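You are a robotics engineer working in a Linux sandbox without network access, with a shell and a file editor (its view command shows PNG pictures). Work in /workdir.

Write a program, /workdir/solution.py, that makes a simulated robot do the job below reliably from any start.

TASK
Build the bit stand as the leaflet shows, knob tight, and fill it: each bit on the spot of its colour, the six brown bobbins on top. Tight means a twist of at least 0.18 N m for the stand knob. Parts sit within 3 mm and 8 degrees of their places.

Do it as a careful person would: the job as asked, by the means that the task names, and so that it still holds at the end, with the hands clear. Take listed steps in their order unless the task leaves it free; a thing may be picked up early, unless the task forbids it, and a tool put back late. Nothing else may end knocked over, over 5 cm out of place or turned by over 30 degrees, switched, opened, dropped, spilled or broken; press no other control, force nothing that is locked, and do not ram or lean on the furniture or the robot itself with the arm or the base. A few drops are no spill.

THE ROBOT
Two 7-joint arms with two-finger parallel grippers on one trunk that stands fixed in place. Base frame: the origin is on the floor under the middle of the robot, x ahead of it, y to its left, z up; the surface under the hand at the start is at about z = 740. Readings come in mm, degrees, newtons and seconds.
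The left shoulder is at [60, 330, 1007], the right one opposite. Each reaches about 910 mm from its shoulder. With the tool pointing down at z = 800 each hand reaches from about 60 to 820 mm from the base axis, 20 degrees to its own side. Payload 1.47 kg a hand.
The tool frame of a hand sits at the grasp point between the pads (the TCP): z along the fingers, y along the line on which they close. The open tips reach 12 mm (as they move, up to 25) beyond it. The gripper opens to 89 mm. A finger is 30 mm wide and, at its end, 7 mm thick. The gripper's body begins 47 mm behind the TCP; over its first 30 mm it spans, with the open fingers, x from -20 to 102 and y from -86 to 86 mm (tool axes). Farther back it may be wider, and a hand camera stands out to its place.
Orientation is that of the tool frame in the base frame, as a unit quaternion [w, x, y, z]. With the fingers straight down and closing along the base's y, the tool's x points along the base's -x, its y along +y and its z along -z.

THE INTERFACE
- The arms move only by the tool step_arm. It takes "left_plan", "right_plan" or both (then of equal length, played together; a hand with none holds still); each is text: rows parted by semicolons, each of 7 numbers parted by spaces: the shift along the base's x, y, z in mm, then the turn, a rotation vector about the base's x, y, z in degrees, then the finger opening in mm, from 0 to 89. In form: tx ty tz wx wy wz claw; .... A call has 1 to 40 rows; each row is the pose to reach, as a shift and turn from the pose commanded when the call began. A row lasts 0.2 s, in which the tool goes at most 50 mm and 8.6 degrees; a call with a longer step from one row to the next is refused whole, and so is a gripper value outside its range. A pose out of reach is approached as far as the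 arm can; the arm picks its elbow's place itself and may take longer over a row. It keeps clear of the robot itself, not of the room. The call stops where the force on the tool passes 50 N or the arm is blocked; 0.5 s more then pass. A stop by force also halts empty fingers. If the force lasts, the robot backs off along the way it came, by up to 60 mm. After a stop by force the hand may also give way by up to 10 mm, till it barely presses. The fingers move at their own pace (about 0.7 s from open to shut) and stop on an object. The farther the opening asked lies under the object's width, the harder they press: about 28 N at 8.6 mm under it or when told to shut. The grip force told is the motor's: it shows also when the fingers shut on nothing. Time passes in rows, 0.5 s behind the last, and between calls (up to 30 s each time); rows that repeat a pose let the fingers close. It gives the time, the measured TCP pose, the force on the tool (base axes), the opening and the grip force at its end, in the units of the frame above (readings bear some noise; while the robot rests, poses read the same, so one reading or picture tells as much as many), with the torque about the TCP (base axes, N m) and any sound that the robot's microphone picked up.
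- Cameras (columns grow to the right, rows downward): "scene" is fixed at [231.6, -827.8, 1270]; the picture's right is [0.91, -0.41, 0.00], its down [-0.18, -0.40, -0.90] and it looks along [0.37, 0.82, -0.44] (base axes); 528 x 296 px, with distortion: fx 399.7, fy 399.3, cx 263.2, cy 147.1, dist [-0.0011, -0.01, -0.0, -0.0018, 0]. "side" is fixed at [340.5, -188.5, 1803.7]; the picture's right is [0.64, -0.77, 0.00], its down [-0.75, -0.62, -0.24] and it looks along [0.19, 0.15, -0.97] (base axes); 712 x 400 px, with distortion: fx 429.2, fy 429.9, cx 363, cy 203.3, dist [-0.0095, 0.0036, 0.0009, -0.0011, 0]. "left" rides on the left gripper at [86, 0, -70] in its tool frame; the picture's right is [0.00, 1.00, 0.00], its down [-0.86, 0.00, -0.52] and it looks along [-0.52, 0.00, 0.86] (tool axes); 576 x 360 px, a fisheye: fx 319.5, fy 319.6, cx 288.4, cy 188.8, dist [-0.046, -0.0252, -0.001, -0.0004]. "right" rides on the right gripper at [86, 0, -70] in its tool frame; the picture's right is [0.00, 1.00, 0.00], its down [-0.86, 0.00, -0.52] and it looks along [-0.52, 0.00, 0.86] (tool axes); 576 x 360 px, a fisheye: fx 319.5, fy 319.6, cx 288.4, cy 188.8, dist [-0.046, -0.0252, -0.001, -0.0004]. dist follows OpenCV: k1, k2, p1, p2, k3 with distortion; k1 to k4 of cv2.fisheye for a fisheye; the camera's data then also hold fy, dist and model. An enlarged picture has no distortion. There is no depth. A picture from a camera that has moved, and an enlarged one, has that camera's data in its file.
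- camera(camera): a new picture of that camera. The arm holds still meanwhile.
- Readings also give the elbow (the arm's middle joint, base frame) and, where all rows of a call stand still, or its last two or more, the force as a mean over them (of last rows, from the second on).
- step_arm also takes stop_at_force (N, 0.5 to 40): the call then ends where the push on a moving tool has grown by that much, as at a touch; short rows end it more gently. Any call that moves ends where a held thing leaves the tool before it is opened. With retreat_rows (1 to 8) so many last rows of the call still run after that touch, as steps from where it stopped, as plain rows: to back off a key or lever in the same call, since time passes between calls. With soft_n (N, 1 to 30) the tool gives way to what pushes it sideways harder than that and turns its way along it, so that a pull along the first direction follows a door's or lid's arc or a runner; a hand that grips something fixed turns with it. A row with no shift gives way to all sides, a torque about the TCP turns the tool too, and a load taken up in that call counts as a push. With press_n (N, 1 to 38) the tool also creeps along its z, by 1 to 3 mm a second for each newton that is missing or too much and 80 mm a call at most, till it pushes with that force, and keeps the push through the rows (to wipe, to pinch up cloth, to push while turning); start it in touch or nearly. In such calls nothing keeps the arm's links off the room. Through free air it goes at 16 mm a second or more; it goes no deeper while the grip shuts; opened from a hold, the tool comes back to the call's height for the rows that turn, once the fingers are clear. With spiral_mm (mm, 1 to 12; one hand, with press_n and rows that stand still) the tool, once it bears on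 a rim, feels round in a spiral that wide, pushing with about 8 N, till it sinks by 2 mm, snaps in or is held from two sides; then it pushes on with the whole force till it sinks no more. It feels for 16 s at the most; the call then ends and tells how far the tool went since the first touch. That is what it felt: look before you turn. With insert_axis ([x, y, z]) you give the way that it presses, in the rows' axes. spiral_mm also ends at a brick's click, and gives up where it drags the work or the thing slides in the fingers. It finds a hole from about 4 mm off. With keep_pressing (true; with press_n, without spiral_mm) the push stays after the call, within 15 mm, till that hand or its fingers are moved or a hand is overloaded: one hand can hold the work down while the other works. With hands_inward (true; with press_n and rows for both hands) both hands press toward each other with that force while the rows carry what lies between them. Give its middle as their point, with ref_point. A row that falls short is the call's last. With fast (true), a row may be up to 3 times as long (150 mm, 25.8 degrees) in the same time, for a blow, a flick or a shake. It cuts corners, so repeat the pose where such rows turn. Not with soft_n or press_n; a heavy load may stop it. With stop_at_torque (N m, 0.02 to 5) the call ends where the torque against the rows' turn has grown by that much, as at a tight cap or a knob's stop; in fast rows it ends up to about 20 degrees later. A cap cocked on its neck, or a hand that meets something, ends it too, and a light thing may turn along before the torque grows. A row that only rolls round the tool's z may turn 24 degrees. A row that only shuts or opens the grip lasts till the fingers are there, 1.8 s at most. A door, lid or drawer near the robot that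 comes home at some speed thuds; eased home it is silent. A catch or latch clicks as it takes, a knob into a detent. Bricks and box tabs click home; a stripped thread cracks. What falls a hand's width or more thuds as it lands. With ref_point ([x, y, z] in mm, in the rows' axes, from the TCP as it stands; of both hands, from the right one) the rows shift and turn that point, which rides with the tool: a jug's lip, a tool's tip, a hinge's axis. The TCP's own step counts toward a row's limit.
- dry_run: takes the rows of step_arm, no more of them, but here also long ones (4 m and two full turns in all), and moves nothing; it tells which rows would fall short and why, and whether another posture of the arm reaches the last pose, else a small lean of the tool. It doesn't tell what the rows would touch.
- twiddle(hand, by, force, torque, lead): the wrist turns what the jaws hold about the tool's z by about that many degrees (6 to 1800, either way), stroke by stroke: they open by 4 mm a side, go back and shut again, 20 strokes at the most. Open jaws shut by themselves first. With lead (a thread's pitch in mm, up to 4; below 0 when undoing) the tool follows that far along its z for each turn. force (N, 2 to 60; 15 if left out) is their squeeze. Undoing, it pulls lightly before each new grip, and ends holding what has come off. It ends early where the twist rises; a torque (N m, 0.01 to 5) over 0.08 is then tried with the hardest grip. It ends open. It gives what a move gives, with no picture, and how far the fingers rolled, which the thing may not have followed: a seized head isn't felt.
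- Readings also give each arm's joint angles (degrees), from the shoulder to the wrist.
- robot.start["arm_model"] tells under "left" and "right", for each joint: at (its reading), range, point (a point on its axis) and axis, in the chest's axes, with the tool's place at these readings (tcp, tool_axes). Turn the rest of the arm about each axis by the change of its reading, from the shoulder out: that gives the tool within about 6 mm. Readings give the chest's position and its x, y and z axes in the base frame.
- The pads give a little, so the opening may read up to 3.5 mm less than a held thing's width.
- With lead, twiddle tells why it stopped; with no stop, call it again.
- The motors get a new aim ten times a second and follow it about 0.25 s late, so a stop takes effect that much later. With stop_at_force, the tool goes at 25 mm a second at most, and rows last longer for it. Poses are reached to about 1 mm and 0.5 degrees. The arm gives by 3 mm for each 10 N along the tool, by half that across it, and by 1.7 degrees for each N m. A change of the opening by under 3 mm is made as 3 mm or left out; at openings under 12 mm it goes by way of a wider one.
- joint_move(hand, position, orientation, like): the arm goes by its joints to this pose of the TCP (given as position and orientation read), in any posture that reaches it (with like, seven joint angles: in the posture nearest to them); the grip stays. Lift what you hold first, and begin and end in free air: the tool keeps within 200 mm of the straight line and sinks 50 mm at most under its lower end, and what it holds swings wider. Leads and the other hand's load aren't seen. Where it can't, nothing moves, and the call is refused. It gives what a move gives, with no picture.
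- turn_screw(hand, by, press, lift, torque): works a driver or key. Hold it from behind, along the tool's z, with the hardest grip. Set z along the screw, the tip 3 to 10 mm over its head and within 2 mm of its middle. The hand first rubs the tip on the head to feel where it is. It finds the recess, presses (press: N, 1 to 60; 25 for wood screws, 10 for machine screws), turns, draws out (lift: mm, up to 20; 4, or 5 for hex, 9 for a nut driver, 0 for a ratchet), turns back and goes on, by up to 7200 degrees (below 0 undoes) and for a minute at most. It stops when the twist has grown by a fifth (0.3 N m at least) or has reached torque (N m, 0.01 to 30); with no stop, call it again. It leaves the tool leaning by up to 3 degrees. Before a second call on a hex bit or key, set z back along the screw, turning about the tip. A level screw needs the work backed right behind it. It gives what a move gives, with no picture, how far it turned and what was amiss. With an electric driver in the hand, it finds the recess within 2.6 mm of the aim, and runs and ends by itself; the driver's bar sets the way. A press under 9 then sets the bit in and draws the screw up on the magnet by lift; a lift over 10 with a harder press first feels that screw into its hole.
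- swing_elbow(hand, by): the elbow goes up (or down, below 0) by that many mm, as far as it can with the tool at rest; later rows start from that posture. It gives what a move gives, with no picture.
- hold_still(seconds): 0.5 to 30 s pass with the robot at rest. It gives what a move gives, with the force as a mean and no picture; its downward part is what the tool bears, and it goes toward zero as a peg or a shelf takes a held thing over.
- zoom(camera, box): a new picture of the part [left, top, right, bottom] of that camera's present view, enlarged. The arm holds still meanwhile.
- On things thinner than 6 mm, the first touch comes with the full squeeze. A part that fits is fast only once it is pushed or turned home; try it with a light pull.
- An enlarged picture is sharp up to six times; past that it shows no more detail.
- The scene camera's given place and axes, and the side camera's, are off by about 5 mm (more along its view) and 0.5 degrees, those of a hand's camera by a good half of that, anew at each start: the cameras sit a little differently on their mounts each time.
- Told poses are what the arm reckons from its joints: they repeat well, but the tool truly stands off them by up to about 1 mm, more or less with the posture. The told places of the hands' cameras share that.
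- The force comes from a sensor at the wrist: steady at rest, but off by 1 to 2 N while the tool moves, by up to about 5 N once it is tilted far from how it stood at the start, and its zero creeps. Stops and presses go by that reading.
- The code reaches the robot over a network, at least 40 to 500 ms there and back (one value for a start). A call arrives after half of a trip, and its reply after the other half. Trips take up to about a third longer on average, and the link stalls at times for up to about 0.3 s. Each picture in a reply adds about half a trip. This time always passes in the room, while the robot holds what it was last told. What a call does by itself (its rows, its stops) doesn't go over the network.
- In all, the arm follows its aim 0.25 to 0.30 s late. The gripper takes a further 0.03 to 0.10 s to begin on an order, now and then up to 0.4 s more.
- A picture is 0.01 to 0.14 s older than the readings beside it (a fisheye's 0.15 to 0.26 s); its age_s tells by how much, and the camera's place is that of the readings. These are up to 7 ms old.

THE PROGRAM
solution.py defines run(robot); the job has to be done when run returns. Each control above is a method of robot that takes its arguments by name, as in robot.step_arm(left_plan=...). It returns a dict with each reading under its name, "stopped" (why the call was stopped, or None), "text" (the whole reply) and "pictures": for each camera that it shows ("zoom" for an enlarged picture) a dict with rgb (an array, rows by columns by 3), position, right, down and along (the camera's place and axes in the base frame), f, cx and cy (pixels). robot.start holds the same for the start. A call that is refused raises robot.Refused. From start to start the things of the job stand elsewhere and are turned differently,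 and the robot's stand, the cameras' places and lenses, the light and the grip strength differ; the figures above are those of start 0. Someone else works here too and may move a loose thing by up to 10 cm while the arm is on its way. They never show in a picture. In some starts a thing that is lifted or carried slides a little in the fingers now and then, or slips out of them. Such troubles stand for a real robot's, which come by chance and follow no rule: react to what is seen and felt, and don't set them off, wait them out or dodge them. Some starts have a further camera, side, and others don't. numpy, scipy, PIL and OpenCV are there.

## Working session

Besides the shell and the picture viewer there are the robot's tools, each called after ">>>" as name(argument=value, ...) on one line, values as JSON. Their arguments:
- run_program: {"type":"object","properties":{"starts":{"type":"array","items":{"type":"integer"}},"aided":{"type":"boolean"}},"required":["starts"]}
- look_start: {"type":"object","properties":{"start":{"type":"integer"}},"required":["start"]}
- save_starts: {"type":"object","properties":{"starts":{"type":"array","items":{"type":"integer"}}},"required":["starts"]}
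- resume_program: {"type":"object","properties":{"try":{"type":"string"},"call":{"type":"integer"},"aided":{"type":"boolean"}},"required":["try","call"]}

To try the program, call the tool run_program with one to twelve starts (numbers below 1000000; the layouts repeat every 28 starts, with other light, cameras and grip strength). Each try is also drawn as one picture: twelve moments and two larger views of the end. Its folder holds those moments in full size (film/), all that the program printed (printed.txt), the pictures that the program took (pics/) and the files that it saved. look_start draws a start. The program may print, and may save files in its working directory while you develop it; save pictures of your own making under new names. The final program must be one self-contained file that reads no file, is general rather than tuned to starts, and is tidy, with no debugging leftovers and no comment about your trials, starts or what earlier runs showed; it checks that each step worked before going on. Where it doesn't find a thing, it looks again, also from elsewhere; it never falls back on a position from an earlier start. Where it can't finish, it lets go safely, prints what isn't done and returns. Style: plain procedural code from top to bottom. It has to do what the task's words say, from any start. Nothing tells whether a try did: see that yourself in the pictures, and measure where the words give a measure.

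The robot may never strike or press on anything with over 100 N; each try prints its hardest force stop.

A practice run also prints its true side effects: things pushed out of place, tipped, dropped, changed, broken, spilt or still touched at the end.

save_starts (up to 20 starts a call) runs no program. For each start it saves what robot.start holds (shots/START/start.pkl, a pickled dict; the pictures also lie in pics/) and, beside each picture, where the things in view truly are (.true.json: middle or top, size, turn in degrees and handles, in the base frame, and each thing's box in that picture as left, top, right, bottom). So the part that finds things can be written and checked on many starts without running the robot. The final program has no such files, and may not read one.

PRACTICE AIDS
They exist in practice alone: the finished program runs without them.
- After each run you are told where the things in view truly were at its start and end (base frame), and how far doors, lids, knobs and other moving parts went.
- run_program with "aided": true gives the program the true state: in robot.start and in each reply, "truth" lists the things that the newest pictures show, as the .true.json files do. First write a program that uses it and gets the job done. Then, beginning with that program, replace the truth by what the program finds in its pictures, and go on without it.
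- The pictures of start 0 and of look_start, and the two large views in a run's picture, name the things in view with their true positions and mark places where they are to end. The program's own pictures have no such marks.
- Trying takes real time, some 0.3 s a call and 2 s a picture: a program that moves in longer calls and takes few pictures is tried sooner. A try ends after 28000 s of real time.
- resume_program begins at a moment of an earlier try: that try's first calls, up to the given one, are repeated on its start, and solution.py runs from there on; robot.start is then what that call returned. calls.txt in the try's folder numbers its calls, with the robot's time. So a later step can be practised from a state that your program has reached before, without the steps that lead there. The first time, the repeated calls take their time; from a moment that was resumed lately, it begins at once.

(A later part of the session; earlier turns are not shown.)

```bash
cd /workdir; cat src/i_job.py src/d_models.py
```

```text
# ---------------------------------------------------------------- the job

MOST_ROUNDS = 18  # for one job


def list_jobs():
    """The leaflet's parts with their steps, each with its pose in the base's own frame."""
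    jobs = [Record(kind=colour, name=colour + " bit", step=i // 5, p=BASE_SOCKETS[SPOTS.index(colour)] + SOCKET_FLOOR * UP)
            for i, colour in enumerate(LOWER_BITS)]
    jobs += [Record(kind=kind, name=kind, step=2 + i, p=height * UP) for i, (kind, height) in enumerate(SEATS.items())]
    jobs += [Record(kind="brown", name="brown bobbin", step=5, p=foot + (SEATS["tier"] + SOCKET_FLOOR) * UP)
             for foot in TIER_SOCKETS]
    return [changed(job, p=job.p + WAIST[job.kind] * UP, R=np.eye(3), tried=False, tight=False, done=False, rounds=0, setbacks=0)
            for job in jobs]


def gap_between(one, another):
    ours, theirs = (placed(part, np.vstack(SKINS[part.kind]))[::5] for part in (one, another))
    return length(ours[:, None] - theirs).min()


def thought_away(jobs, plan):
    """What a plan gives if the parts of these done jobs are thought away."""
    for job in jobs:
        job.done = False
    try:
        return plan()
    finally:
        for job in jobs:
            job.done = True


def lay_aside(part, grasp, job=None):
    """Moves a loose part, or the seated part of a done job, to a free place."""
    seen = hover_over(part, *grasp)
    forget(part)
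    if job:
        job.done, job.tried = False, True
    pick(seen, *grasp[:2])
    if job:
        job.tried = False
    put_down(HANDS)
    world.last_seen = None


def fewest_barring(jobs, plan):
    """As few of these done jobs as must be thought away for a plan to succeed, the first ones by preference."""
    if not jobs or not thought_away(jobs, plan):
        return []
    for job in jobs[::-1]:
        rest = [one for one in jobs if one is not job]
        jobs = rest if rest and thought_away(rest, plan) else jobs
    return jobs


def unseat_for(part, ways):
    """For a part that fell onto the stand: takes out one of the seated bits that bar one of these ways; tells whether it did."""
    seated = [job for job in world.jobs if job.done and job.kind in HEADS and seat_of(job).p[2] > part.p[2] - 10]
    seated = sorted(seated, key=lambda job: gap_between(part, seat_of(job)))[:7]
    for way in ways:
        for job in fewest_barring(seated, way):
            bit = seat_of(job)
            grasp = thought_away([job], lambda: plan_shifting(bit, resting_places(bit, HANDS)))
            if grasp:
                lay_aside(bit, grasp, job)
                return True
    return False


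def make_room(part):
    """Frees a hemmed-in part: lays a neighbour aside, or else shoves the part itself."""
    stroke = plan_shove(part)
    ways = [lambda: carrying_grasps(part, by_shank=False),
            lambda: part.kind in HEADS and carrying_grasps(part, by_shank=True),
            lambda: plan_shove(part)]
    if on_stand(part) and unseat_for(part, ways[:1] if stroke else ways):
        return
    for near in sorted((near for near in loose_parts() if near is not part), key=lambda near: gap_between(part, near)):
        grasp = gap_between(part, near) < (15 if stroke else 60) and plan_shifting(near, resting_places(near, HANDS))
        if grasp:
            return lay_aside(near, grasp)
    if not stroke:
        raise Setback(f"the {part.kind} part is hemmed in")
    shove(part, *stroke)


def work_on(job):
    """One round of a job: its part is fitted, or driven home, or laid out so that it can be gripped for fitting."""
    part = inspect(job) if job.tried else None
    if accept(job, part, seat_of(job)):
        return
    job.tried = bool(part)
    part = part or locate(job.kind)
    for _ in range(3):
        hands, fitting = plan_fitting(part, job)
        if job.tried and not fitting:
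            raise Setback(f"the {job.name} cannot be gripped in its place")
        grasp = fitting or plan_shifting(part, resting_places(part, hands))
        if not grasp:
            return make_room(part)
        world.last_seen = part.p
        world.misses.append((part.kind, part.p))
        seen = hover_over(part, *grasp)
        as_planned = length(seen.p - part.p) < 3.5 and abs(seen.R[:, 2] @ part.R[:, 2]) > np.cos(np.radians(8))
        part.p, part.R = seen.p, seen.R
        if as_planned:
            break
    if job.tried:
        return press_home(job, part, *grasp[:2])
    pick(part, *grasp[:2])
    forget(part)
    world.misses.pop()
    if fitting:
        fit_part(job)
    else:
        put_down(hands)


def attempt(action, *arguments, times=3):
    """Repeats an action till it works, each time a little differently; tells whether it did."""
    for _ in range(times):
        try:
            action(*arguments)
            return True
        except TROUBLES as setback:
            print(setback)
            world.doubt = min(world.doubt + 0.5, 1.5)
    return False


def pursue(job):
    """Works on a job till it is done, or has had three more setbacks while its part is not in the way of the others."""
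    world.last_seen, patience = None, job.setbacks + 3
    while not job.done and job.rounds < MOST_ROUNDS:
        if job.setbacks >= patience and not any(part.kind == job.kind and on_stand(part) for part in loose_parts()):
            return
        job.rounds += 1
        world.doubt = min(0.3 * job.setbacks, 1.5)
        try:
            if not world.stand_known:
                find_stand()
            work_on(job)
        except TROUBLES as setback:
            print(f"{job.name}: {setback}")
            job.setbacks += 1
            world.stand_known &= not isinstance(setback, Surprise)
            attempt(let_go)


def do_jobs():
    """Does the jobs step by step, within a step the far places first; one that keeps failing waits for the others of its step."""
    while True:
        step = min((job.step for job in world.jobs if not job.done), default=None)
        waiting = [job for job in world.jobs if job.step == step and not job.done and job.rounds < MOST_ROUNDS]
        if not waiting:
            return
        pursue(min(waiting, key=lambda job: (job.setbacks // 3, -seat_of(job).p[0])))


def review():
    """Looks the stand over; a bit that is not in its socket is taken up again as a job."""
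    world.doubt = 0
    views = [lined_up(view) for view in find_stand()]
    for job in world.jobs:
        if job.done and job.kind in HEADS and not (seen_in_seat(views, seat_of(job), 0) or inspect(job)):
            job.done, job.tried = False, True


def run(robot):
    connect(robot)
    world.jobs, world.parts, world.misses, world.snags, world.bumps = list_jobs(), [], [], [], []
    world.doubt, world.chance, world.stand_known = 0.0, np.random.default_rng(0), True
    if attempt(get_bearings, times=5):
        do_jobs()
        attempt(review)
        do_jobs()
    for hand in HANDS:
        attempt(park, hand)
    for job in world.jobs:
        if not job.done:
            print("not done:", job.name)


# ---------------------------------------------------------------- shapes of the parts and of the hand
# Every part is a turned body. Its frame sits on its axis at its waist, with z upward as assembled.

SHANK = 1.45  # radius
HEADS = {  # (height above the shank's tip, radius)
    "grey": [(32, 11), (39, 11), (41, 3)],
    "green": [(30, 5.4), (42, 9.7)],
    "blue": [(36.1 + 7.9 * np.sin(a), 7.9 * np.cos(a)) for a in np.radians(np.arange(-75, 91, 15))],
    "orange": [(28, 6.5), (38, 6.5), (41.5, 5.9), (44.5, 4.5), (48, 1.3)],
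    "pink": [(30, 8), (42, 8), (42.7, 3)],
    "purple": [(32, 9.5), (34, 11), (39, 11), (41, 9.5)],
    "red": [(31, 10.1), (42, 10.1)],
    "yellow": [(33, 11.1), (41, 11.1)],
    "black": [(27.1, 6), (42.3, 6), (47.1, 2.8)],
    "white": [(28, 7), (36, 7), (48, 1.4)],
    "brown": [(29.1, 6.5), (42, 6.5)],
}
LOWER_BITS = ("grey", "green", "blue", "orange", "pink", "purple", "red", "yellow", "black", "white")  # the leaflet's order
SPOTS = ("white", "black", "yellow", "red", "purple", "pink", "orange", "blue", "green", "grey")  # anticlockwise from above
BASE_RADIUS, BASE_THICKNESS, ROD_HEIGHT, THREAD_PITCH = 90.0, 21.3, 98.5, 1.5
SOCKET_HEIGHT, SOCKET_FLOOR = 12.3, -0.5  # above the wood
MAT_THICKNESS, RACK_THICKNESS = 9.0, 4.0
BASE_SOCKETS = ring(66, 0, count=10)
TIER_SOCKETS = ring(34.3, 11, count=6)
SEATS = {"spacer": 0.0, "tier": 30.3, "knob": 87.7}  # heights above the base's top

SHANK_PROFILE = [(0, 0.65), (0.4, 1.15), (1.2, SHANK)]
PROFILES = {colour: [SHANK_PROFILE + [(head[0][0], SHANK)], head] for colour, head in HEADS.items()}
PROFILES["spacer"] = [[(0, 14.5), (0.5, 15), (29.5, 15), (30, 14.5)]]
PROFILES["tier"] = [[(0, 45), (11, 45)], [(11, 10.9), (57.7, 10.9)]]
PROFILES["knob"] = [[(0, 11.2), (18.3, 11.2)], [(18.3, 15.1), (28, 15.1), (33.5, 9)]]
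FACES = {  # circles on the end faces: (the way they face, height, radius)
    "spacer": [(1, 30, 14.5), (1, 30, 5.2), (-1, 0, 14.5), (-1, 0, 5.2)],
    "tier": [(1, 57.7, 10.9), (1, 57.7, 5)],
    "knob": [(1, 33.5, 9), (-1, 0, 11.2), (-1, 0, 4.2)],
}
WAIST = {  # height at which a part is gripped
    "grey": 35.5, "green": 40.5, "blue": 36.1, "orange": 34, "pink": 36, "purple": 36.5, "red": 36.5, "yellow": 37,
    "black": 34.7, "white": 32.5, "brown": 35.5, "spacer": 15, "tier": 46, "knob": 23,
}
PROFILES = {kind: [np.array(profile) - [WAIST[kind], 0] for profile in profiles] for kind, profiles in PROFILES.items()}
SHADES = {  # least and most log brightness, against the picture's median
    "grey": (-0.6, 0.25), "white": (0.25, 2), "black": (-3, -0.55), "brown": (-1.2, 0.5), "spacer": (-3, 0.1), "knob": (-3, 0.1),
}
TINTS = {  # log red and blue over green, against the base's wood
    "grey": (-0.17, 0.24), "green": (-0.6, -0.12), "blue": (-0.51, 0.62), "orange": (0.36, -0.37), "pink": (0.26, 0.33),
    "purple": (0.17, 0.76), "red": (0.7, 0.1), "yellow": (0.01, -0.79), "black": (-0.17, 0.26), "white": (-0.15, 0.19),
    "brown": (0.22, -0.09), "spacer": (0.12, 0.06), "knob": (0.15, 0.04),
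}


def socket_shape(foot):
    top = foot[2] + SOCKET_HEIGHT
    return [(solid([(foot[2], 4.9), (top - 0.5, 4.9), (top, 4.4)], foot, 20), 2), (ring(3.05, top, foot, 20), 3)]


def sockets_shape(feet):
    return [part for foot in feet for part in socket_shape(foot)]


def slab(size, z):
    return grid([-size[0] / 2, size[0] / 2], [-size[1] / 2, size[1] / 2], [z]).reshape(-1, 3)


SHAPES = {kind: [(solid(profile), rank + 1) for rank, profile in enumerate(profiles)] for kind, profiles in PROFILES.items()}
SHAPES["tier"] += sockets_shape(TIER_SOCKETS - WAIST["tier"] * UP)
BASE_SHAPE = [(ring(14.4, 0, foot), 0) for foot in BASE_SOCKETS] + sockets_shape(BASE_SOCKETS)
ROD_SHAPE = [(solid([(0, 4), (ROD_HEIGHT - 1, 4), (ROD_HEIGHT, 3)]), 3)]
MAT_SIZE, LEAFLET_SIZE, LEAFLET_LEAN = (310, 761), (297, 420), 20
RACKS = [((88, 204), grid([-26.8, 26.8], np.arange(-2, 3) * 42.3, [0]).reshape(-1, 3)),  # size, posts
         ((82, 115), grid([-24.7, 24.7], np.arange(-1, 2) * 42.4, [0]).reshape(-1, 3))]


def finger_drop(width):
    """How much less far the fingers reach at this opening than when nearly shut."""
    return 54.9 - np.sqrt(55 ** 2 - (width / 2 - 9) ** 2)


def finger_shape(width):
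    shape = []
    for half, inner, outer, back, front, corner in ((15, 0, 2, -13.5, 23.5, 3), (16, 2, 7, -15.5, 25, 4)):
        arc = corner * heading(np.arange(0, 91, 22.5))[:, :2]
        quarter = arc + [half - corner, (front - back) / 2 - corner]
        rim = np.vstack([quarter * signs for signs in ((1, 1), (1, -1), (-1, 1), (-1, -1))])
        rim[:, 1] += (front + back) / 2 - finger_drop(width)
        for side in (-1, 1):
            faces = [np.insert(rim, 1, side * (width / 2 + y), 1) for y in (inner, outer)]
            shape.append((np.vstack(faces), 2 if inner == 0 else 1))
    return shape
```

```bash
cd /workdir; cat src/e_scene.py
```

```text
# ---------------------------------------------------------------- finding the mat, the racks, the leaflet and the base

CELL = 1.5  # of the map of the table
MAP = grid(310 + CELL * np.arange(400), -600 + CELL * np.arange(800), [0])[:, :, 0]
OVERHEAD = Record(eye=1e4 * UP, axes=np.diag([1.0, -1, -1]), f=1e4, centre=np.array([500, 500]), clear=np.ones((1000, 1000)))


def chroma(colour):
    return colour[..., [0, 2]] - colour[..., [1]]


def tint(view, colour):
    return chroma(colour) - rig.wood[view.hand]


def colours_at(views, points):
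    """The tints seen at these points, from all views that show them."""
    return np.vstack([tint(view, sample(view.image, project(view, points[None])))[0, inside(view, project(view, points))]
                      for view in views])


def edge_field(image, blur):
    """Per pixel, the direction across the edge there as a complex number of twice its angle, of size 0 to 1."""
    slope = (cv2.Sobel(image, -1, 1, 0) + 1j * cv2.Sobel(image, -1, 0, 1)) / 8
    field = np.sum(slope ** 2, -1) / (np.sum(np.abs(slope) ** 2, -1) + 0.025 ** 2)
    return cv2.GaussianBlur(np.dstack([field.real, field.imag]).astype(np.float32), (0, 0), blur)


def table_map(views, z, measure):
    """The mean over the views of a measure of their pictures, laid flat on the map at this height."""
    total, count = 0, 1e-6
    for view in views:
        pixels = project(view, MAP + z * UP)
        shown = inside(view, pixels, 8)[..., None]
        total, count = total + shown * measure(view, sample(cv2.blur(view.image, (3, 3)), pixels)), count + shown
    return total / count


def match_flat(views, shape, z, angles, allowed=True):
    """The place and turn at which the shape, seen from above at this height, lies best on edges."""
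    field = np.fft.fft2(table_map(views, z, lambda view, image: edge_field(image, 1.2)) @ [1, 1j])
    points, normals = outline(OVERHEAD, shape, np.zeros(3), np.eye(3))
    across = normals @ [1j, -1]
    best = (-1, None, None)
    for angle in angles:
        cells = np.rint(points @ spin(angle).T / CELL).astype(int)
        pattern = np.zeros(field.shape, np.complex64)
        np.add.at(pattern, (cells[:, 0], cells[:, 1]), (across * np.exp(-1j * np.radians(angle))) ** 2 / len(points))
        score = np.fft.ifft2(field * np.fft.fft2(pattern).conj()).real * allowed
        if score.max() > best[0]:
            best = (score.max(), MAP[np.unravel_index(score.argmax(), score.shape)] + z * UP, spin(angle))
    return best[1:]


def showing(views, points):
    return [view for view in views if inside(view, project(view, np.atleast_2d(points))).any()]


def showing_whole(views, point, radius):
    return [view for view in views if inside(view, project(view, point + ring(radius, 0, count=12))).all()]


def find_base(views, z, leeway):
    """Finds the base by its rim and spots, with its top near this height; their colours tell how it is turned."""
    p, R = match_flat(views, BASE_SHAPE[:10] + [(ring(BASE_RADIUS, -1, count=90), 0)], z, range(0, 36, 2))
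    views = showing(views, p + BASE_SOCKETS)
    p, R, _ = fit(views, BASE_SHAPE, p, R, freedom((2, 2, leeway), (0, 0, 1.5)))
    seen = {i: colours_at(views, p + R @ foot + ring(11, 0)) for i, foot in enumerate(BASE_SOCKETS) if views}
    seen = {i: np.median(tints, 0) for i, tints in seen.items() if len(tints) > 8}
    if len(seen) < 6:
        raise Setback("the base is not in sight")
    R = R @ spin(36 * np.argmin([sum(length(seen[i] - TINTS[SPOTS[i - k]]) for i in seen) for k in range(10)]))
    screens = [body for job in world.jobs if job.done for body in bodies(out_of(p, R, job))]
    p, R, score = fit(views, BASE_SHAPE, p, R, freedom((0.5, 0.5, 0), (0, 0, 0.5)), screens, scales=(1, 0.3))
    if score < 0.35:
        raise Setback("the base is not in sight")
    world.base = Record(p=p, R=R)


def find_slab(views, size, posts, z, angles):
    shape = [(slab(size, 0), 0)]
    p, R = match_flat(views, shape, z, angles)
    p, R, _ = fit(views, shape + sockets_shape(posts), p, R, freedom((1.5, 1.5, 0), (0, 0, angles[1] - angles[0])))
    return Record(p=p, R=R, size=size, posts=posts)


def find_leaflet(views):
    """The leaflet's foot is where the table beyond the mat turns paper white."""
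    paper = table_map(views, world.table, lambda view, image: 1.0 * (tint(view, image) @ [-1, 1] > 0.17)[..., None])[..., 0] > 0.5
    beyond = (MAP - world.mat.p) @ world.mat.R[:, 0] > MAT_SIZE[0] / 2 + 4
    patch = cv2.morphologyEx((paper & beyond).astype(np.uint8), cv2.MORPH_OPEN, np.ones((3, 5)))
    columns = np.flatnonzero(patch.sum(0) > 4)
    foot = MAP[patch.argmax(0)[columns], columns]
    world.leaflet = None
    if len(foot) > 100:
        foot = foot[np.abs(foot[:, 0] - np.median(foot[:, 0])) < 15]
        windows = np.abs(foot[:, 1] - MAP[0, :, 1:2]) < LEAFLET_SIZE[1] / 2
        middle = MAP[0, windows.sum(1) == windows.sum(1).max(), 1].mean()
        along = np.median(foot[len(foot) // 2:] - foot[:(len(foot) + 1) // 2], 0)
        p, R = np.array([np.median(foot[:, 0]), middle, world.table]), spin(azimuth(along) - 90) @ turn([0, LEAFLET_LEAN - 90, 0])
        p, R, _ = fit(views, [(slab(LEAFLET_SIZE, 0) + [LEAFLET_SIZE[0] / 2, 0, 0], 0)], p, R, freedom((2, 6, 0), (0, 0, 0.5)))
        world.leaflet = Record(p=p, R=R)


def find_furnishings(views):
    mat_top = world.base.p[2] - BASE_THICKNESS
    world.table = mat_top - MAT_THICKNESS
    world.mat = find_slab(views, MAT_SIZE, np.empty((0, 3)), mat_top, np.arange(-10, 10.1, 0.5))
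    near = azimuth(world.mat.R[:, 0]) + np.arange(-12, 12.1, 1.5)
    world.racks = [find_slab(views, size, posts, mat_top + RACK_THICKNESS, near) for size, posts in RACKS]
    find_leaflet(views)


def ground(points):
    """The height of the table, mat, rack or base under each point."""
    height = np.full(np.shape(points)[:-1], world.table)
    for top in [world.mat] + world.racks:
        height = np.where((np.abs((points - top.p) @ top.R[:, :2]) < np.array(top.size) / 2).all(-1), top.p[2], height)
    return np.where(length(flat(points - world.base.p)) < BASE_RADIUS, world.base.p[2], height)


def behind_leaflet(points):
    if world.leaflet is None:
        return np.zeros(np.shape(points)[:-1], bool)
    local = (flat(points) - flat(world.leaflet.p)) @ world.leaflet.R
    return (local[..., 0] > 5) & (np.abs(local[..., 1]) < LEAFLET_SIZE[1] / 2 + 40)


# ---------------------------------------------------------------- finding the loose parts

TILTS = ((0, 1), (12, 10), (23, 24), (37, 24), (55, 45), (76, 72), (90, 72), (110, 72), (130, 45), (155, 18), (180, 1))
AXES = np.vstack([UP * np.cos(np.radians(tilt)) + ring(np.sin(np.radians(tilt)), 0, count=count) for tilt, count in TILTS])


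def depth_below(kind, axis):
    """How far the part reaches below its waist when its axis points this way."""
    z, radius = np.vstack(PROFILES[kind]).T
    slope = np.asarray(axis)[..., 2:]
    return np.max(radius * np.sqrt(np.maximum(1 - slope ** 2, 0)) - z * slope, -1)


def girth(kind):
    return 2 * PROFILES[kind][-1][:, 1].max()


def along_ray(view, pixel, z):
    ray = np.append((pixel - view.centre) / view.f, 1) @ view.axes
    return view.eye + np.multiply.outer((z - view.eye[2]) / ray[2], ray)


def bodies(part):
    return [placed(part, points) for points, _ in SHAPES[part.kind]]


def likeness(view, kind, colours):
    """How well (0 to 1) colours of this view suit a kind of part."""
    spread = 0.15 if kind in SEATS else 0.08 + 0.1 * length(np.subtract(TINTS[kind], TINTS["grey"]))
    darkest, lightest = SHADES.get(kind, (-1.2, 0.7))
    if kind in SEATS and length(tint(view, view.backdrop)) < 0.15:  # the bare table is of a like tint, but paler
        lightest = -0.2
    light = (colours - view.backdrop).mean(-1)
    return np.exp(-0.5 * (length(tint(view, colours) - TINTS[kind]) / spread) ** 4) * (light > darkest) * (light < lightest)


def sheen(middle, one_side, other_side):
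    """How much (0 to 1) the middle looks like a steel shank between its sides."""
    brighter = np.maximum(middle[..., 2] - np.maximum(one_side[..., 2], other_side[..., 2]), 0)
    unlike = np.sqrt(np.maximum(np.sum((middle - one_side) * (middle - other_side), -1), 0))
    return np.maximum(brighter / (brighter + 0.08), 0.6 * unlike / (unlike + 0.15))


def peaks(values, size, least):
    rows, columns = np.nonzero((values == cv2.dilate(values, np.ones((size, size)))) & (values > least))
    return np.c_[columns, rows]


def patch_hints(likes):
    """Patches of a part's colour."""
    for kind, like in likes.items():
        core = 8 if kind in SEATS else 3
        like = cv2.morphologyEx(like, cv2.MORPH_CLOSE, np.ones((1, 1) if kind == "grey" else (8, 8)))
        patch = cv2.GaussianBlur(like, (0, 0), core) - cv2.GaussianBlur(like, (0, 0), 3 * core + 3)
        yield from ((kind, pixel) for pixel in peaks(patch, 11, 0.4))


def disc_hints(image, likes):
    """Grey discs: the grey bit on its head shows nothing else."""
    spokes = grid(np.arange(-13, 14), np.arange(-13, 14)) @ [1j, 1]
    rim = (np.abs(np.abs(spokes) - girth("grey") / 2) < 0.8) * np.exp(2j * np.angle(spokes))
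    rim, disc, field = rim / np.abs(rim).sum(), np.abs(spokes) < 9, edge_field(image, 0.7)
    roundness = cv2.filter2D(field[..., 0], -1, rim.real) + cv2.filter2D(field[..., 1], -1, rim.imag)
    grey = cv2.filter2D(likes["grey"], -1, disc / disc.sum()) > 0.85
    yield from (("grey", pixel) for pixel in peaks(roundness * grey, 11, 0.35))


def shank_hints(image, likes):
    """Heads at the ends of bright thin lines."""
    ways, lines = heading(np.arange(0, 180, 6))[:, :2], []
    for x, y in ways:
        shifts = [np.array([[1, 0, k * y], [0, 1, -k * x]]) for k in (-3, 3)]
        sides = [cv2.warpAffine(image, shift, image.shape[1::-1], borderMode=cv2.BORDER_REPLICATE) for shift in shifts]
        stroke = cv2.line(np.zeros((27, 27), np.float32), *((round(13 + k * x), round(13 + k * y)) for k in (-12, 12)), 1)
        lines.append(cv2.filter2D(sheen(image, *sides), -1, stroke / stroke.sum()))
    lines = np.array(lines)
    for column, row in peaks(lines.max(0), 13, 0.45):
        for side in (-1, 1):
            path = [column, row] + side * np.outer(np.arange(17, 25), ways[lines[:, row, column].argmax()])
            yield from ((kind, path.mean(0)) for kind in HEADS if sample(likes[kind], path[None]).mean() > 0.5)


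def hints(view):
    """Kinds and pixels of possible parts, from the picture scaled to a pixel per mm."""
    scale = length(along_ray(view, view.centre, world.table + 15) - view.eye) / view.f
    image = cv2.resize(view.image, None, fx=scale, fy=scale, interpolation=cv2.INTER_AREA)
    likes = {kind: likeness(view, kind, image).astype(np.float32) for kind in TINTS}
    found = [*patch_hints(likes), *disc_hints(image, likes), *shank_hints(image, likes)]
    return [(kind, (pixel + 0.5) / scale - 0.5) for kind, pixel in found]


def shank_sheen(view, kind, waists, axes):
    """For rows of poses of a bit, the mean sheen along its shank; a neutral 0.3 where that is out of sight."""
    heights = np.r_[-8, -4, np.linspace(3, HEADS[kind][0][0] - 2, 10)] - WAIST[kind]
    line = waists[:, None] + heights[:, None] * axes[:, None]
    across = np.cross(axes, unit(view.eye - waists))
    pixels = [project(view, line + k * unit(across)[:, None]) for k in (0, -3, 3)]
    facing = np.sum(axes * unit(view.eye - waists), 1, keepdims=True)
    bare = (heights[-1] + 2 - heights) * length(across)[:, None] > facing * girth(kind) / 2
    marks = np.where(bare & inside(view, pixels[0]), sheen(*(sample(view.image, row) for row in pixels)), 0.3)
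    return marks[:, 2:].mean(1) * (1 - 0.7 * marks[:, :2].min(1) ** 2)


def credit(view, kind, waists, axes):
    """For rows of poses, how well (0 to 1) the view bears them out: the part's colour just inside its rim, another outside."""
    z, radius = np.vstack(PROFILES[kind][kind in HEADS:]).T
    sight = frame(waists - view.eye)
    around = (sight @ ring(1, 0, count=16).T).transpose(0, 2, 1)
    slope = np.sum(around * axes[:, None], -1, keepdims=True)
    k = np.argmax(z * slope + radius * np.sqrt(np.maximum(1 - slope ** 2, 0)), -1)[..., None]
    rim = z[k] * axes[:, None] + radius[k] * unit(around - slope * axes[:, None])
    rim, around = (np.hstack([v, (v + np.roll(v, 1, 1)) / 2]) for v in (rim, around))
    pixels = [project(view, waists[:, None] + rim + step * around) for step in (-1.6, 1.6)]
    inner, outer = (sample(view.image, row) for row in pixels)
    contrast = length(inner - outer)
    marks = (0.15 + 0.85 * likeness(view, kind, inner)) * contrast / (contrast + 0.15)
    marks *= 1 - 0.5 * likeness(view, kind, outer) * (kind != "grey")
    head = np.where(inside(view, pixels[1]), marks, 0.25).mean(1)
    return np.sqrt(head * (0.15 + 0.85 * shank_sheen(view, kind, waists, axes))) if kind in HEADS else head


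def floors_at(view, pixel):
    """The heights on which a part at this pixel could rest."""
    tier_top = world.base.p[2] + SEATS["tier"] + TIER_SOCKETS[0, 2]
    off_axis = length(flat(along_ray(view, pixel, tier_top + 7) - world.base.p)) if job_of("tier").done else np.inf
    return [ground(along_ray(view, pixel, world.table + 20))] * int(off_axis > 38) + [tier_top] * int(off_axis < 65)


def best_poses(views, kind, pixel, floor):
    """The likeliest way in which a part could rest near this pixel of the first view, and others of much the same outline."""
    slant = np.abs(AXES[:, 2])
    odds = np.where((slant < 0.4) | (slant == 1) | (kind == "spacer"), 1, 0.8)
    waists, axes = along_ray(views[0], pixel, floor + depth_below(kind, AXES)) + 4 * flat(AXES) * (kind == "knob"), AXES
    for final in (False, True):
        score = np.mean([credit(view, kind, waists, axes) for view in views], 0) * odds
        if not final:
            chosen = np.r_[np.argsort(-score)[:10], np.argsort(-score * (slant > 0.6))[:6 * (kind in SEATS)], 0, -1]
            shifts = np.vstack([0 * UP, ring(0.09 * girth(kind), 0, count=8), ring(0.2 * girth(kind), 0, count=14)])
            waists = (waists[chosen, None] + shifts).reshape(-1, 3)
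            axes, odds = (np.repeat(v[chosen], len(shifts), 0) for v in (axes, odds))
    along = axes @ axes[score.argmax()]
    rivals = [np.abs(along) < 0.6] * (kind in SEATS) + [along < 0] * (kind == "knob")
    best = [np.argmax(score * among) for among in [True] + rivals]
    return [Record(kind=kind, p=waists[i], R=frame(axes[i]), score=score[i]) for i in best]


def tilting(part, angle):
    """A part's freedom to tilt; the tier's turn about its axis counts as well."""
    return freedom(turns=(angle, angle, angle * (part.kind == "tier")), axes=part.R)


def across_sight(view, part, shift, tilt, depth=0):
    """A part's freedom to shift across the line of sight, to tilt, and to shift along that line."""
    return np.vstack([freedom((shift, shift, depth), axes=frame(part.p - view.eye)), tilting(part, tilt)])


def refit(views, part, ways, screens=(), shape=None):
    """The part's pose from these views, near the given one."""
    facing = unit(np.mean([view.eye for view in views], 0) - part.p) @ part.R[:, 2]
    faces = [(height, radius) for side, height, radius in FACES.get(part.kind, []) if side * facing > 0.4]
    rings = [(ring(radius, height - WAIST[part.kind]), 4 + i) for i, (height, radius) in enumerate(faces)]
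    p, R, score = fit(views, (shape or SHAPES[part.kind]) + rings, part.p, part.R, ways, screens)
    return Record(kind=part.kind, p=p, R=R, score=score)


def same_place(one, another):
    """Whether two guesses claim the same head or the same shank."""
    middles = [placed(part, PROFILES[part.kind][0][:, 0].mean() * UP) for part in (one, another)]
    reach = 0.35 * (girth(one.kind) + girth(another.kind))
    return length(flat(one.p - another.p)) < reach or (
        length(flat(middles[0] - middles[1])) < 14 and abs(np.cross(one.R[:, 2], another.R[:, 2])[2]) < 0.15
        and abs(np.cross(one.R[:, 2], middles[0] - middles[1])[2]) < 3 and one.R[:, 2] @ another.R[:, 2] < 0)


def find_tier(views):
    """The tier is found by the rim of its disc, anywhere off the base."""
    z = world.table + 18
    p, _ = match_flat(views, [(ring(45, 0, count=90), 0)], z, [0], length(flat(MAP - world.base.p)) > 110)
    views = showing(views, p)
    views = [view for view in views if view.hand == views[0].hand]
    if not views:
        return []
    guesses = [Record(kind="tier", p=p + (WAIST["tier"] - 11) * UP, R=spin(angle)) for angle in range(0, 60, 12)]
    tier = max((refit(views, guess, across_sight(views[0], guess, 4, 5, 3)) for guess in guesses), key=lambda guess: guess.score)
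    tier = refit(views, tier, across_sight(views[0], tier, 3, 4, 2))
    return [changed(tier, score=tier.score + 0.15)]


def mean_credit(views, part):
    return np.mean([credit(view, part.kind, part.p[None], part.R[None, :, 2]) for view in views])


def wholeness(views, part):
    """How well (0 to 1) the part's outline lies on edges all the way round."""
    traces = [(view, *outline(view, SHAPES[part.kind], part.p, part.R)) for view in views]
    clarity = np.concatenate([edge_profiles(*trace, 1).max(1) for trace in traces if len(trace[1])] or [[0]])
    return np.exp(np.log(clarity + 0.05).mean())


def on_stand(part):
    return length(flat(part.p - world.base.p)) < BASE_RADIUS


def certainty(views, part):
    """How sure (0 to 1) a fitted guess is. A grey head has the mat's colour, so it takes an unbroken outline to tell one.
    The green bit's shank slopes and so looks dull; but off the stand nothing else has the colour of its head."""
    looks = mean_credit(views, part)
    if part.kind == "grey":
        return min(wholeness(views, part), looks + 0.12) + 0.03
    return np.sqrt(part.score * looks) + 0.1 * (part.kind == "green" and not on_stand(part))


def explained(view, kind, pixel):
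    """Whether this pixel shows a part of this kind that is fitted already."""
    return any(covers(hull(view, bodies(part)[-1]), pixel[None])[0] for part in fitted() if part.kind == kind)


def detect(views, kinds):
    """The parts of these kinds that the views show, the surest first."""
    guesses = []
    for view in views:
        for kind, pixel in hints(view):
            if kind not in kinds or not inside(view, pixel, 8) or explained(view, kind, pixel):
                continue
            for floor in floors_at(view, pixel):
                point = along_ray(view, pixel, floor + 7)
                if not behind_leaflet(point):
                    seeing = [view] + [v for v in showing_whole(views, point, 18) if v is not view and v.hand == view.hand]
                    guesses += [(guess, seeing) for guess in best_poses(seeing, kind, pixel, floor)]
    parts = find_tier(views) if "tier" in kinds and views else []
    for guess, seeing in sorted(guesses, key=lambda entry: -entry[0].score):
        if guess.score > 0.3 and not any(same_place(part, guess) and part.score > 0.65 and part.kind in HEADS for part in parts):
            shift, tilt = (2.5, 10) if guess.kind in SEATS else (1.5, 6)
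            part = refit(seeing, guess, across_sight(seeing[0], guess, shift, tilt, 4 * (len(seeing) > 1)))
            parts.append(changed(part, score=certainty(seeing, part)))
    parts.sort(key=lambda part: -part.score)
    return [part for i, part in enumerate(parts) if part.score > 0.45 and not any(same_place(part, surer) for surer in parts[:i])]
```

```bash
cd /workdir; cat src/f_survey.py; cat src/c_eye.py
```

```text
# ---------------------------------------------------------------- looking around

SURVEY = [(x, y) for xs, y in (((510, 730), -350), ((730, 510), -120), ((510, 730), 110), ((730, 510), 340)) for x in xs]
OUTSKIRTS = [(400, -500), (620, -540), (380, -260), (380, -40), (380, 200), (400, 440), (620, 520)]


def peer(hand, target, span, aside=0.0, back=0.0):
    """A picture of the target from above, or from as near to that as the arm gets."""
    outward = unit(flat(target - shoulder(hand)))
    eye = at_height(target, 1085) + aside * np.cross(UP, outward) - back * outward
    choices = sorted(grid([0, 50, -50, 100, -100, 160, 230], [0, 60, -60, 120, -120]).reshape(-1, 2), key=length)
    p, R = map(np.array, zip(*[camera_pose(eye - retreat * outward, target, spin(roll) @ outward) for retreat, roll in choices]))
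    p[:, 2] = np.maximum(p[:, 2], CRUISE)
    for i in np.flatnonzero(postures(hand, p, R)[1] > 12)[:1]:
        travel(hand, p[i], R[i])
        return look(hand, target, span)
    raise Setback("a place is out of sight")


def hand_for_view(point):
    """The hand that holds something; else the one on the side of this point, opened wide."""
    if rig.grip:
        return rig.grip.hand
    return open_wide("left" if point[1] > -10 else "right")


def open_wide(hand):
    if rig.claw[hand] < 80:
        rise(hand)
        set_claw(hand, 89)
    return hand


def overview(places, shift=(0, 0)):
    views = []
    for place in places:
        target = at_height(np.r_[np.add(place, shift), 0], TABLE + 10)
        try:
            views.append(peer(hand_for_view(target), target, 285))
        except Setback as setback:
            print("skipping a view:", setback)
    return views


def stereo(target, span):
    hand = hand_for_view(target)
    return [peer(hand, target, span, aside + world.chance.normal(0, 25 * world.doubt), 25) for aside in (-70, 70)]


def calibrate_on_fingers(hand):
    """Finds how the camera sits from its pictures of the fingers; gives (view, points on the fingers, their pixels)."""
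    peer(hand, np.array([520, 0.7 * shoulder(hand)[1], TABLE]), 100)
    marks = []
    for width in (24, 60):
        set_claw(hand, width)
        view = look(hand, placed(Record(p=pose(hand)[0], R=pose(hand)[1]), 8 * UP), width + 45)
        view.clear[:] = 1
        shape, p, R = finger_shape(opening(hand)), view.tcp, view.tool
        if not marks:
            p, R, _ = fit([view], shape, p, R, freedom((4, 4, 4), axes=R))
        p, R, score = fit([view], shape, p, R, freedom((1, 1, 1), (0.4, 0.4, 0.4), R))
        if score < 0.25:
            raise Setback(f"the {hand} camera does not show its fingers")
        points = grid([-15, 15], [-width / 2, width / 2], [-10, 22]).reshape(-1, 3)
        marks.append((view, view.tcp + points @ view.tool.T, project(view, p + points @ R.T)))
        if len(marks) == 1:
            rig.offset[hand] = np.r_[(view.eye - p) @ R - CAMERA_AT, turn_between(CAMERA_AXES, R.T @ view.axes.T)]
    return marks


def calibrate_on_base(hand, finger_marks):
    """Refines how the camera sits with pictures of the base at three rolls of the wrist, and learns the wood's colour."""
    base, marks = world.base, []
    R = frame(0.4 * unit(flat(base.p - shoulder(hand))) - UP, UP)
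    open_wide(hand)
    for roll in (0, 110, -110):
        travel(hand, base.p - 225 * R[:, 2], R @ spin(roll))
        view = look(hand, base.p, 180)
        seen = fit([view], BASE_SHAPE, base.p, base.R, freedom((6, 6, 2)))[0]
        seen, turned, score = fit([view], BASE_SHAPE, seen, base.R, freedom((2, 2, 2), (0.3, 0.3, 0.7)))
        if score < 0.4:
            raise Setback("the base is not where it was")
        marks.append((view, project(view, seen + BASE_SOCKETS @ turned.T)))

    def misses(x):
        sockets = base.p + x[6:9] + BASE_SOCKETS @ (base.R @ spin(x[9])).T
        on_base = [project(mounted(view, x[:6]), sockets) - pixels for view, pixels in marks]
        on_fingers = [0.5 * (project(mounted(view, x[:6]), points) - pixels) for view, points, pixels in finger_marks]
        return np.vstack(on_base + on_fingers).ravel()
    solution = least_squares(misses, np.r_[rig.offset[hand], np.zeros(4)])
    if np.sqrt(np.mean(solution.fun ** 2)) > 1.5:
        raise Setback(f"the {hand} camera's pictures do not agree")
    rig.offset[hand] = solution.x[:6]
    rig.wood[hand] = rig.wood[hand] + np.median(colours_at([mounted(view) for view, _ in marks], base.p + ring(35, 0)), 0)
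    return base.p[2] + solution.x[8]


def get_bearings():
    """Calibrates both hand cameras and maps the table."""
    finger_marks = {hand: calibrate_on_fingers(hand) for hand in HANDS}
    views = overview(SURVEY, world.chance.normal(0, 40 * world.doubt, 2))
    find_base(views, TABLE + MAT_THICKNESS + BASE_THICKNESS, 3)
    top = np.mean([calibrate_on_base(hand, finger_marks[hand]) for hand in reversed(HANDS)])
    views = [mounted(view) for view in views]
    find_base(views, top, 0.3)
    find_furnishings(views)
    take_stock(views)


def job_of(kind):
    return next(job for job in world.jobs if job.kind == kind)


def seat_of(job):
    """The job's part as it is to sit on the stand, with its pose in the frame of the robot."""
    return out_of(world.base.p, world.base.R, job)


def fitted():
    return [seat_of(job) for job in world.jobs if job.done]


def turn_tier(R):
    """Notes how the tier is turned on the base; the bobbins' seats turn with it."""
    change = spin(wrap(azimuth(R[:, 0]) - azimuth(seat_of(job_of("tier")).R[:, 0]), 60))
    for job in world.jobs:
        if job.kind in ("tier", "brown"):
            job.p, job.R = change @ job.p, change @ job.R


def find_stand():
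    """Finds the base anew around its last place, or else anywhere on the table; gives the views that show it."""
    top = world.base.p[2]
    try:
        views = stereo(world.base.p, 320)
        find_base(views, top, 0)
    except Setback:
        views = overview(SURVEY, world.chance.normal(0, 30, 2))
        find_base(views, top, 0)
    if job_of("tier").done:
        above_it = [body for part in fitted() if part.step > job_of("tier").step for body in bodies(part)]
        tier = refit(views, seat_of(job_of("tier")), freedom((0.5, 0.5, 0.5), (0, 0, 10)), above_it)
        if tier.score > 0.45:
            turn_tier(tier.R)
    world.stand_known = True
    return views


def settle(part):
    """Corrects the height of a part that is about on the ground."""
    z, radius = np.vstack(PROFILES[part.kind]).T
    core = placed(part, np.outer(z, UP))
    gap = np.min(core[:, 2] - radius * length(flat(part.R[:, 2])) - ground(core))
    part.p = part.p - UP * gap * (-7 < gap < 3)


def take_stock(views):
    """Notes the loose parts that these views show; trusts a guess less at a place where it has failed before."""
    wanted, spots = {job.kind for job in world.jobs if not job.done}, placed(world.base, BASE_SOCKETS + 5 * UP)
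    seen = [part for part in detect(views, wanted) if length(part.p - spots).min() > 9
            and not any(same_place(part, done) for done in fitted() if done.kind == part.kind)]
    for part in seen:
        settle(part)
        part.trust = part.score - 0.04 * sum(kind == part.kind and length(flat(part.p - p)) < 10 for kind, p in world.misses)
    unseen = [part for part in world.parts
              if not showing_whole(views, part.p, 25) and not any(same_place(part, new) for new in seen)]
    world.parts = sorted(seen + unseen, key=lambda part: -part.trust)
    return sorted(seen, key=lambda part: -part.trust)


def loose_parts():
    """The surest guesses, as many of each kind as are neither fitted nor held."""
    left = [job.kind for job in world.jobs if not job.done]
    counts = {kind: left.count(kind) - bool(rig.grip and rig.grip.kind == kind) for kind in left}
    return [part for kind, count in counts.items() for part in [part for part in world.parts if part.kind == kind][:count]]


def forget(part):
    world.parts = [known for known in world.parts if known is not part]


def locate(kind):
    """Finds a loose part of this kind and measures its pose; searches ever wider if it is not where it was."""
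    searches, tries = [(SURVEY, 40), (OUTSKIRTS, 20)], 0
    while True:
        least = (0.54 if len(searches) == 2 else 0.51) - 0.03 * world.doubt
        guess = next((part for part in loose_parts() if part.kind == kind and (part.trust > least or len(searches) < 2)), None)
        if guess and tries < 4 and (world.last_seen is None or length(flat(guess.p - world.last_seen)) < 50):
            world.last_seen, tries = None, tries + 1
            for part in take_stock(stereo(guess.p - 10 * flat(guess.R[:, 2]), 150)):
                if part.kind == kind and part.score > least and length(flat(part.p - guess.p)) < 40:
                    world.parts.sort(key=lambda known: known is not part)
                    return part
            forget(guess)
            world.misses.append((kind, guess.p))
            if guess.trust > 0.58:
                world.last_seen = guess.p
        elif world.last_seen is not None:
            around, world.last_seen = world.last_seen, None
            take_stock(stereo(at_height(around, world.table), 290))
        elif searches:
            (places, scatter), tries = searches.pop(0), 0
            take_stock(overview(places, world.chance.normal(0, scatter, 2)))
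        else:
            raise Setback(f"no loose {kind} part is in sight")


# ---------------------------------------------------------------- hand cameras

CAMERA_AT = np.array([86.3, 0.0, -69.8])
CAMERA_AXES = frame([-0.517, 0, 0.856], [0, 1, 0])


def camera_pose(eye, target, outward):
    """The tool pose that puts the camera at eye, looking at target, with the fingers on the side opposite to outward."""
    along = unit(target - eye)
    R = frame(along, np.cross(along, outward)) @ CAMERA_AXES.T
    return eye - R @ CAMERA_AT, R


def look(hand, target, span, wait=0.6):
    """An enlarged picture that shows about span mm around the target."""
    if wait:
        command("hold_still", seconds=wait)
    p, R = pose(hand)
    lens = rig.lens[hand]
    x, y, z = ray = (R.T @ (target - p) - CAMERA_AT - rig.offset[hand][:3]) @ CAMERA_AXES
    angle = np.arctan2(np.hypot(x, y), z)
    radius = lens["f"] * angle * (1 + lens["dist"][0] * angle ** 2 + lens["dist"][1] * angle ** 4)
    half = int(np.clip(lens["f"] * np.arctan(span / 2 / length(ray)), 40, 170))
    height, width = lens["rgb"].shape[:2]
    middle = np.clip([lens["cx"], lens["cy"]] + radius * unit([x, y]), half, [width - half, height - half])
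    u, v = (int(c) for c in middle)
    picture = command("zoom", camera=hand, box=[u - half, v - half, u + half, v + half])["pictures"]["zoom"]
    return view_of(picture, hand)


def view_of(picture, hand):
    image = np.log(cv2.GaussianBlur(picture["rgb"].astype(np.float32), (0, 0), 0.9) + 12)
    tool = frame(picture["along"], np.array(picture["right"])) @ CAMERA_AXES.T
    view = mounted(Record(hand=hand, image=image, backdrop=np.median(image[::8, ::8], (0, 1)), f=picture["f"], tool=tool,
                          centre=np.array([picture["cx"], picture["cy"]]), tcp=picture["position"] - tool @ CAMERA_AT))
    clear = np.ones(image.shape[:2], np.uint8)
    for points, _ in finger_shape(opening(hand)):
        finger = np.vstack([points, points + [0, 10 * np.sign(points[0, 1]), -30]])
        cv2.fillConvexPoly(clear, cv2.convexHull(project(view, view.tcp + finger @ tool.T).astype(np.int32)), 0)
    view.clear = cv2.erode(clear, np.ones((5, 5)))
    return view


def mounted(view, offset=None):
    """The view from a camera that sits off its told place by a shift and a turn in the tool's axes."""
    offset = rig.offset[view.hand] if offset is None else offset
    return changed(view, eye=view.tcp + view.tool @ (CAMERA_AT + offset[:3]), axes=(view.tool @ turn(offset[3:]) @ CAMERA_AXES).T)


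def project(view, points):
    c = (points - view.eye) @ view.axes.T
    return c[..., :2] / np.maximum(c[..., 2:], 1) * view.f + view.centre


def inside(view, pixels, margin=3):
    """Whether pixels lie in the picture and clear of the fingers."""
    nearest = np.clip(pixels, margin, np.array(view.clear.shape[::-1]) - 1 - margin)
    return (nearest == pixels).all(-1) & (view.clear[nearest[..., 1].astype(int), nearest[..., 0].astype(int)] > 0)


def sample(image, pixels):
    pixels = pixels.astype(np.float32)
    return cv2.remap(image, pixels[..., 0], pixels[..., 1], cv2.INTER_LINEAR, borderMode=cv2.BORDER_REPLICATE)


def seen_at(view, points):
    """The colours seen at a table of points."""
    return sample(view.image, project(view, points))


# ---------------------------------------------------------------- fitting a shape's outline to pictures
# A shape is a list of convex parts (points, rank). A part of rank above 0 hides the outlines of parts of no higher rank.

def hull(view, points):
    pixels = project(view, points)
    order = cv2.convexHull(pixels.astype(np.float32), returnPoints=False)[:, 0]
    order = np.append(order, order[0])
    sides = np.diff(pixels[order], axis=0)
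    return Record(points=points[order], pixels=pixels[order], sides=length(sides) + 1e-9, normals=unit(sides[:, ::-1] * [1, -1]),
                  low=pixels.min(0), high=pixels.max(0))


def covers(part, pixels):
    return (pixels @ part.normals.T - np.sum(part.pixels[:-1] * part.normals, 1)).max(1) < 1.5


def outline(view, shape, p, R, screens=()):
    """Points along a shape's visible outline, denser where it bends, and its normals in the picture. Screens stand before it."""
    parts = [(hull(view, points @ R.T + p), rank) for points, rank in shape]
    blocks = parts + [(hull(view, points), np.inf) for points in screens]
    found_points, found_normals = [], []
    for part, rank in parts:
        bends = length(np.roll(part.normals, 1, 0) - np.roll(part.normals, -1, 0))
        weights = part.sides + bends * part.sides.sum() / 30
        ends = np.cumsum(weights)
        along = np.arange(1, ends[-1], max(3, ends[-1] / 300))
        k = np.searchsorted(ends, along)
        share = ((ends[k] - along) / weights[k])[:, None]
        points = part.points[k] * share + part.points[k + 1] * (1 - share)
        pixels = project(view, points)
        keep = inside(view, pixels)
        for block, block_rank in blocks:
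            overlaps = block is not part and (block.low < part.high).all() and (block.high > part.low).all()
            if overlaps and block_rank >= max(rank, 1):
                keep &= ~covers(block, pixels)
        found_points.append(points[keep])
        found_normals.append(part.normals[k][keep])
    return np.vstack(found_points), np.vstack(found_normals)


def edge_profiles(view, points, normals, reach):
    """How clear (0 to 1) an edge along the outline is, at every half pixel across it."""
    steps = np.arange(-reach - 1, reach + 1.01, 0.5)
    line = project(view, points)[:, None] + steps[None, :, None] * normals[:, None]
    tangents = (normals[:, ::-1] * [1, -1])[:, None]
    before, here, after = (sample(view.image, line + k * tangents) for k in (-1.5, 0, 1.5))
    mean = (before + here + after) / 3
    strength = np.maximum(length(mean[:, 4:] - mean[:, :-4]) / 2 - 0.7 * length(after - before)[:, 2:-2] / 3, 0)
    return strength / (strength + 0.04)


def outline_motion(view, points, normals, pivot):
    """The pixels that outline points move along their normals for each mm of shift and degree of turn."""
    c = (points - view.eye) @ view.axes.T
    gain = np.c_[normals, -np.sum(normals * c[:, :2], 1) / c[:, 2]] * (view.f / c[:, 2:]) @ view.axes
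    return np.c_[gain, np.radians(np.cross(points - pivot, gain))]


def profile_at(profiles, offsets):
    rows, width = profiles.shape
    columns = np.clip(np.rint(offsets * 2 + (width - 1) / 2).astype(np.int32), 0, width - 1)
    return profiles.ravel()[columns + np.arange(rows) * width]


def nearest_edges(profiles, offsets):
    rows, width = np.arange(len(profiles)), profiles.shape[1]
    steps = (np.arange(width) - (width - 1) / 2) / 2
    k = np.clip((profiles * np.exp(-0.5 * ((steps - offsets[:, None]) / 1.5) ** 2)).argmax(1), 2, width - 3)
    for _ in range(2):
        left, here, right = profiles[rows, k - 1], profiles[rows, k], profiles[rows, k + 1]
        k = np.clip(k + (right > here) - (left > np.maximum(here, right)), 2, width - 3)
    left, here, right = profiles[rows, k - 2], profiles[rows, k], profiles[rows, k + 2]
    return steps[k] + np.clip(0.5 * (left - right) / np.minimum(left - 2 * here + right, -1e-4), -0.5, 0.5), here


def freedom(shifts=(0, 0, 0), turns=(0, 0, 0), axes=np.eye(3)):
    """The ways in which a fit may change a pose, each by its likely amount, along and about the given axes."""
    return np.array([np.r_[axes[:, i] * s, 0, 0, 0] for i, s in enumerate(shifts) if s]
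                    + [np.r_[0, 0, 0, axes[:, i] * a] for i, a in enumerate(turns) if a])


def fit(views, shape, p, R, ways, screens=(), scales=(1, 0.3, 0.1)):
    """The pose near (p, R) in which the shape's outline lies best on edges in all views, and how well it does (0 to 1)."""
    chance = np.random.default_rng(0)
    total, score = np.zeros(len(ways)), 0.0
    for scale in scales:
        traces = [(view, *outline(view, shape, p, R, screens)) for view in views]
        if sum(len(points) for _, points, _ in traces) < 20:
            return p, R, 0.0
        motion = np.vstack([outline_motion(*trace, p) for trace in traces]) @ ways.T
        reach = int(np.clip(2.5 * scale * length(motion).max() + 3, 5, 80))
        profiles = np.vstack([edge_profiles(*trace, reach) for trace in traces if len(trace[1])])
        some = slice(None, None, max(1, len(motion) // 250))
        change, spread = np.zeros(len(ways)), np.eye(len(ways)) * scale ** 2
        blur = scale * np.sqrt(np.mean(length(motion) ** 2))
        while blur > 0.7:
            blurred = cv2.GaussianBlur(profiles[some], (0, 0), sigmaX=max(0.6 * blur, 1), sigmaY=0.01)
            trials = np.vstack([change, chance.multivariate_normal(change, spread, 500)])
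            merit = profile_at(blurred, trials @ motion[some].T).mean(1) - 0.003 * length(trials + total) ** 2
            best = trials[np.argsort(-merit)[:25]]
            change, spread, blur = best[:5].mean(0), 0.6 * np.cov(best.T) + 0.25 * spread, 0.62 * blur
        for _ in range(3):
            edges, clarity = nearest_edges(profiles, motion @ change)
            weight = clarity ** 2 / (1 + ((edges - motion @ change) / 0.7) ** 2)
            stiffness = motion.T @ (weight[:, None] * motion) + np.eye(len(ways))
            change = np.linalg.solve(stiffness, motion.T @ (weight * edges) - total)
        total += change
        p, R = p + change @ ways[:, :3], turn(change @ ways[:, 3:]) @ R
        score = float(profile_at(profiles, motion @ change).mean())
    return p, R, score
```

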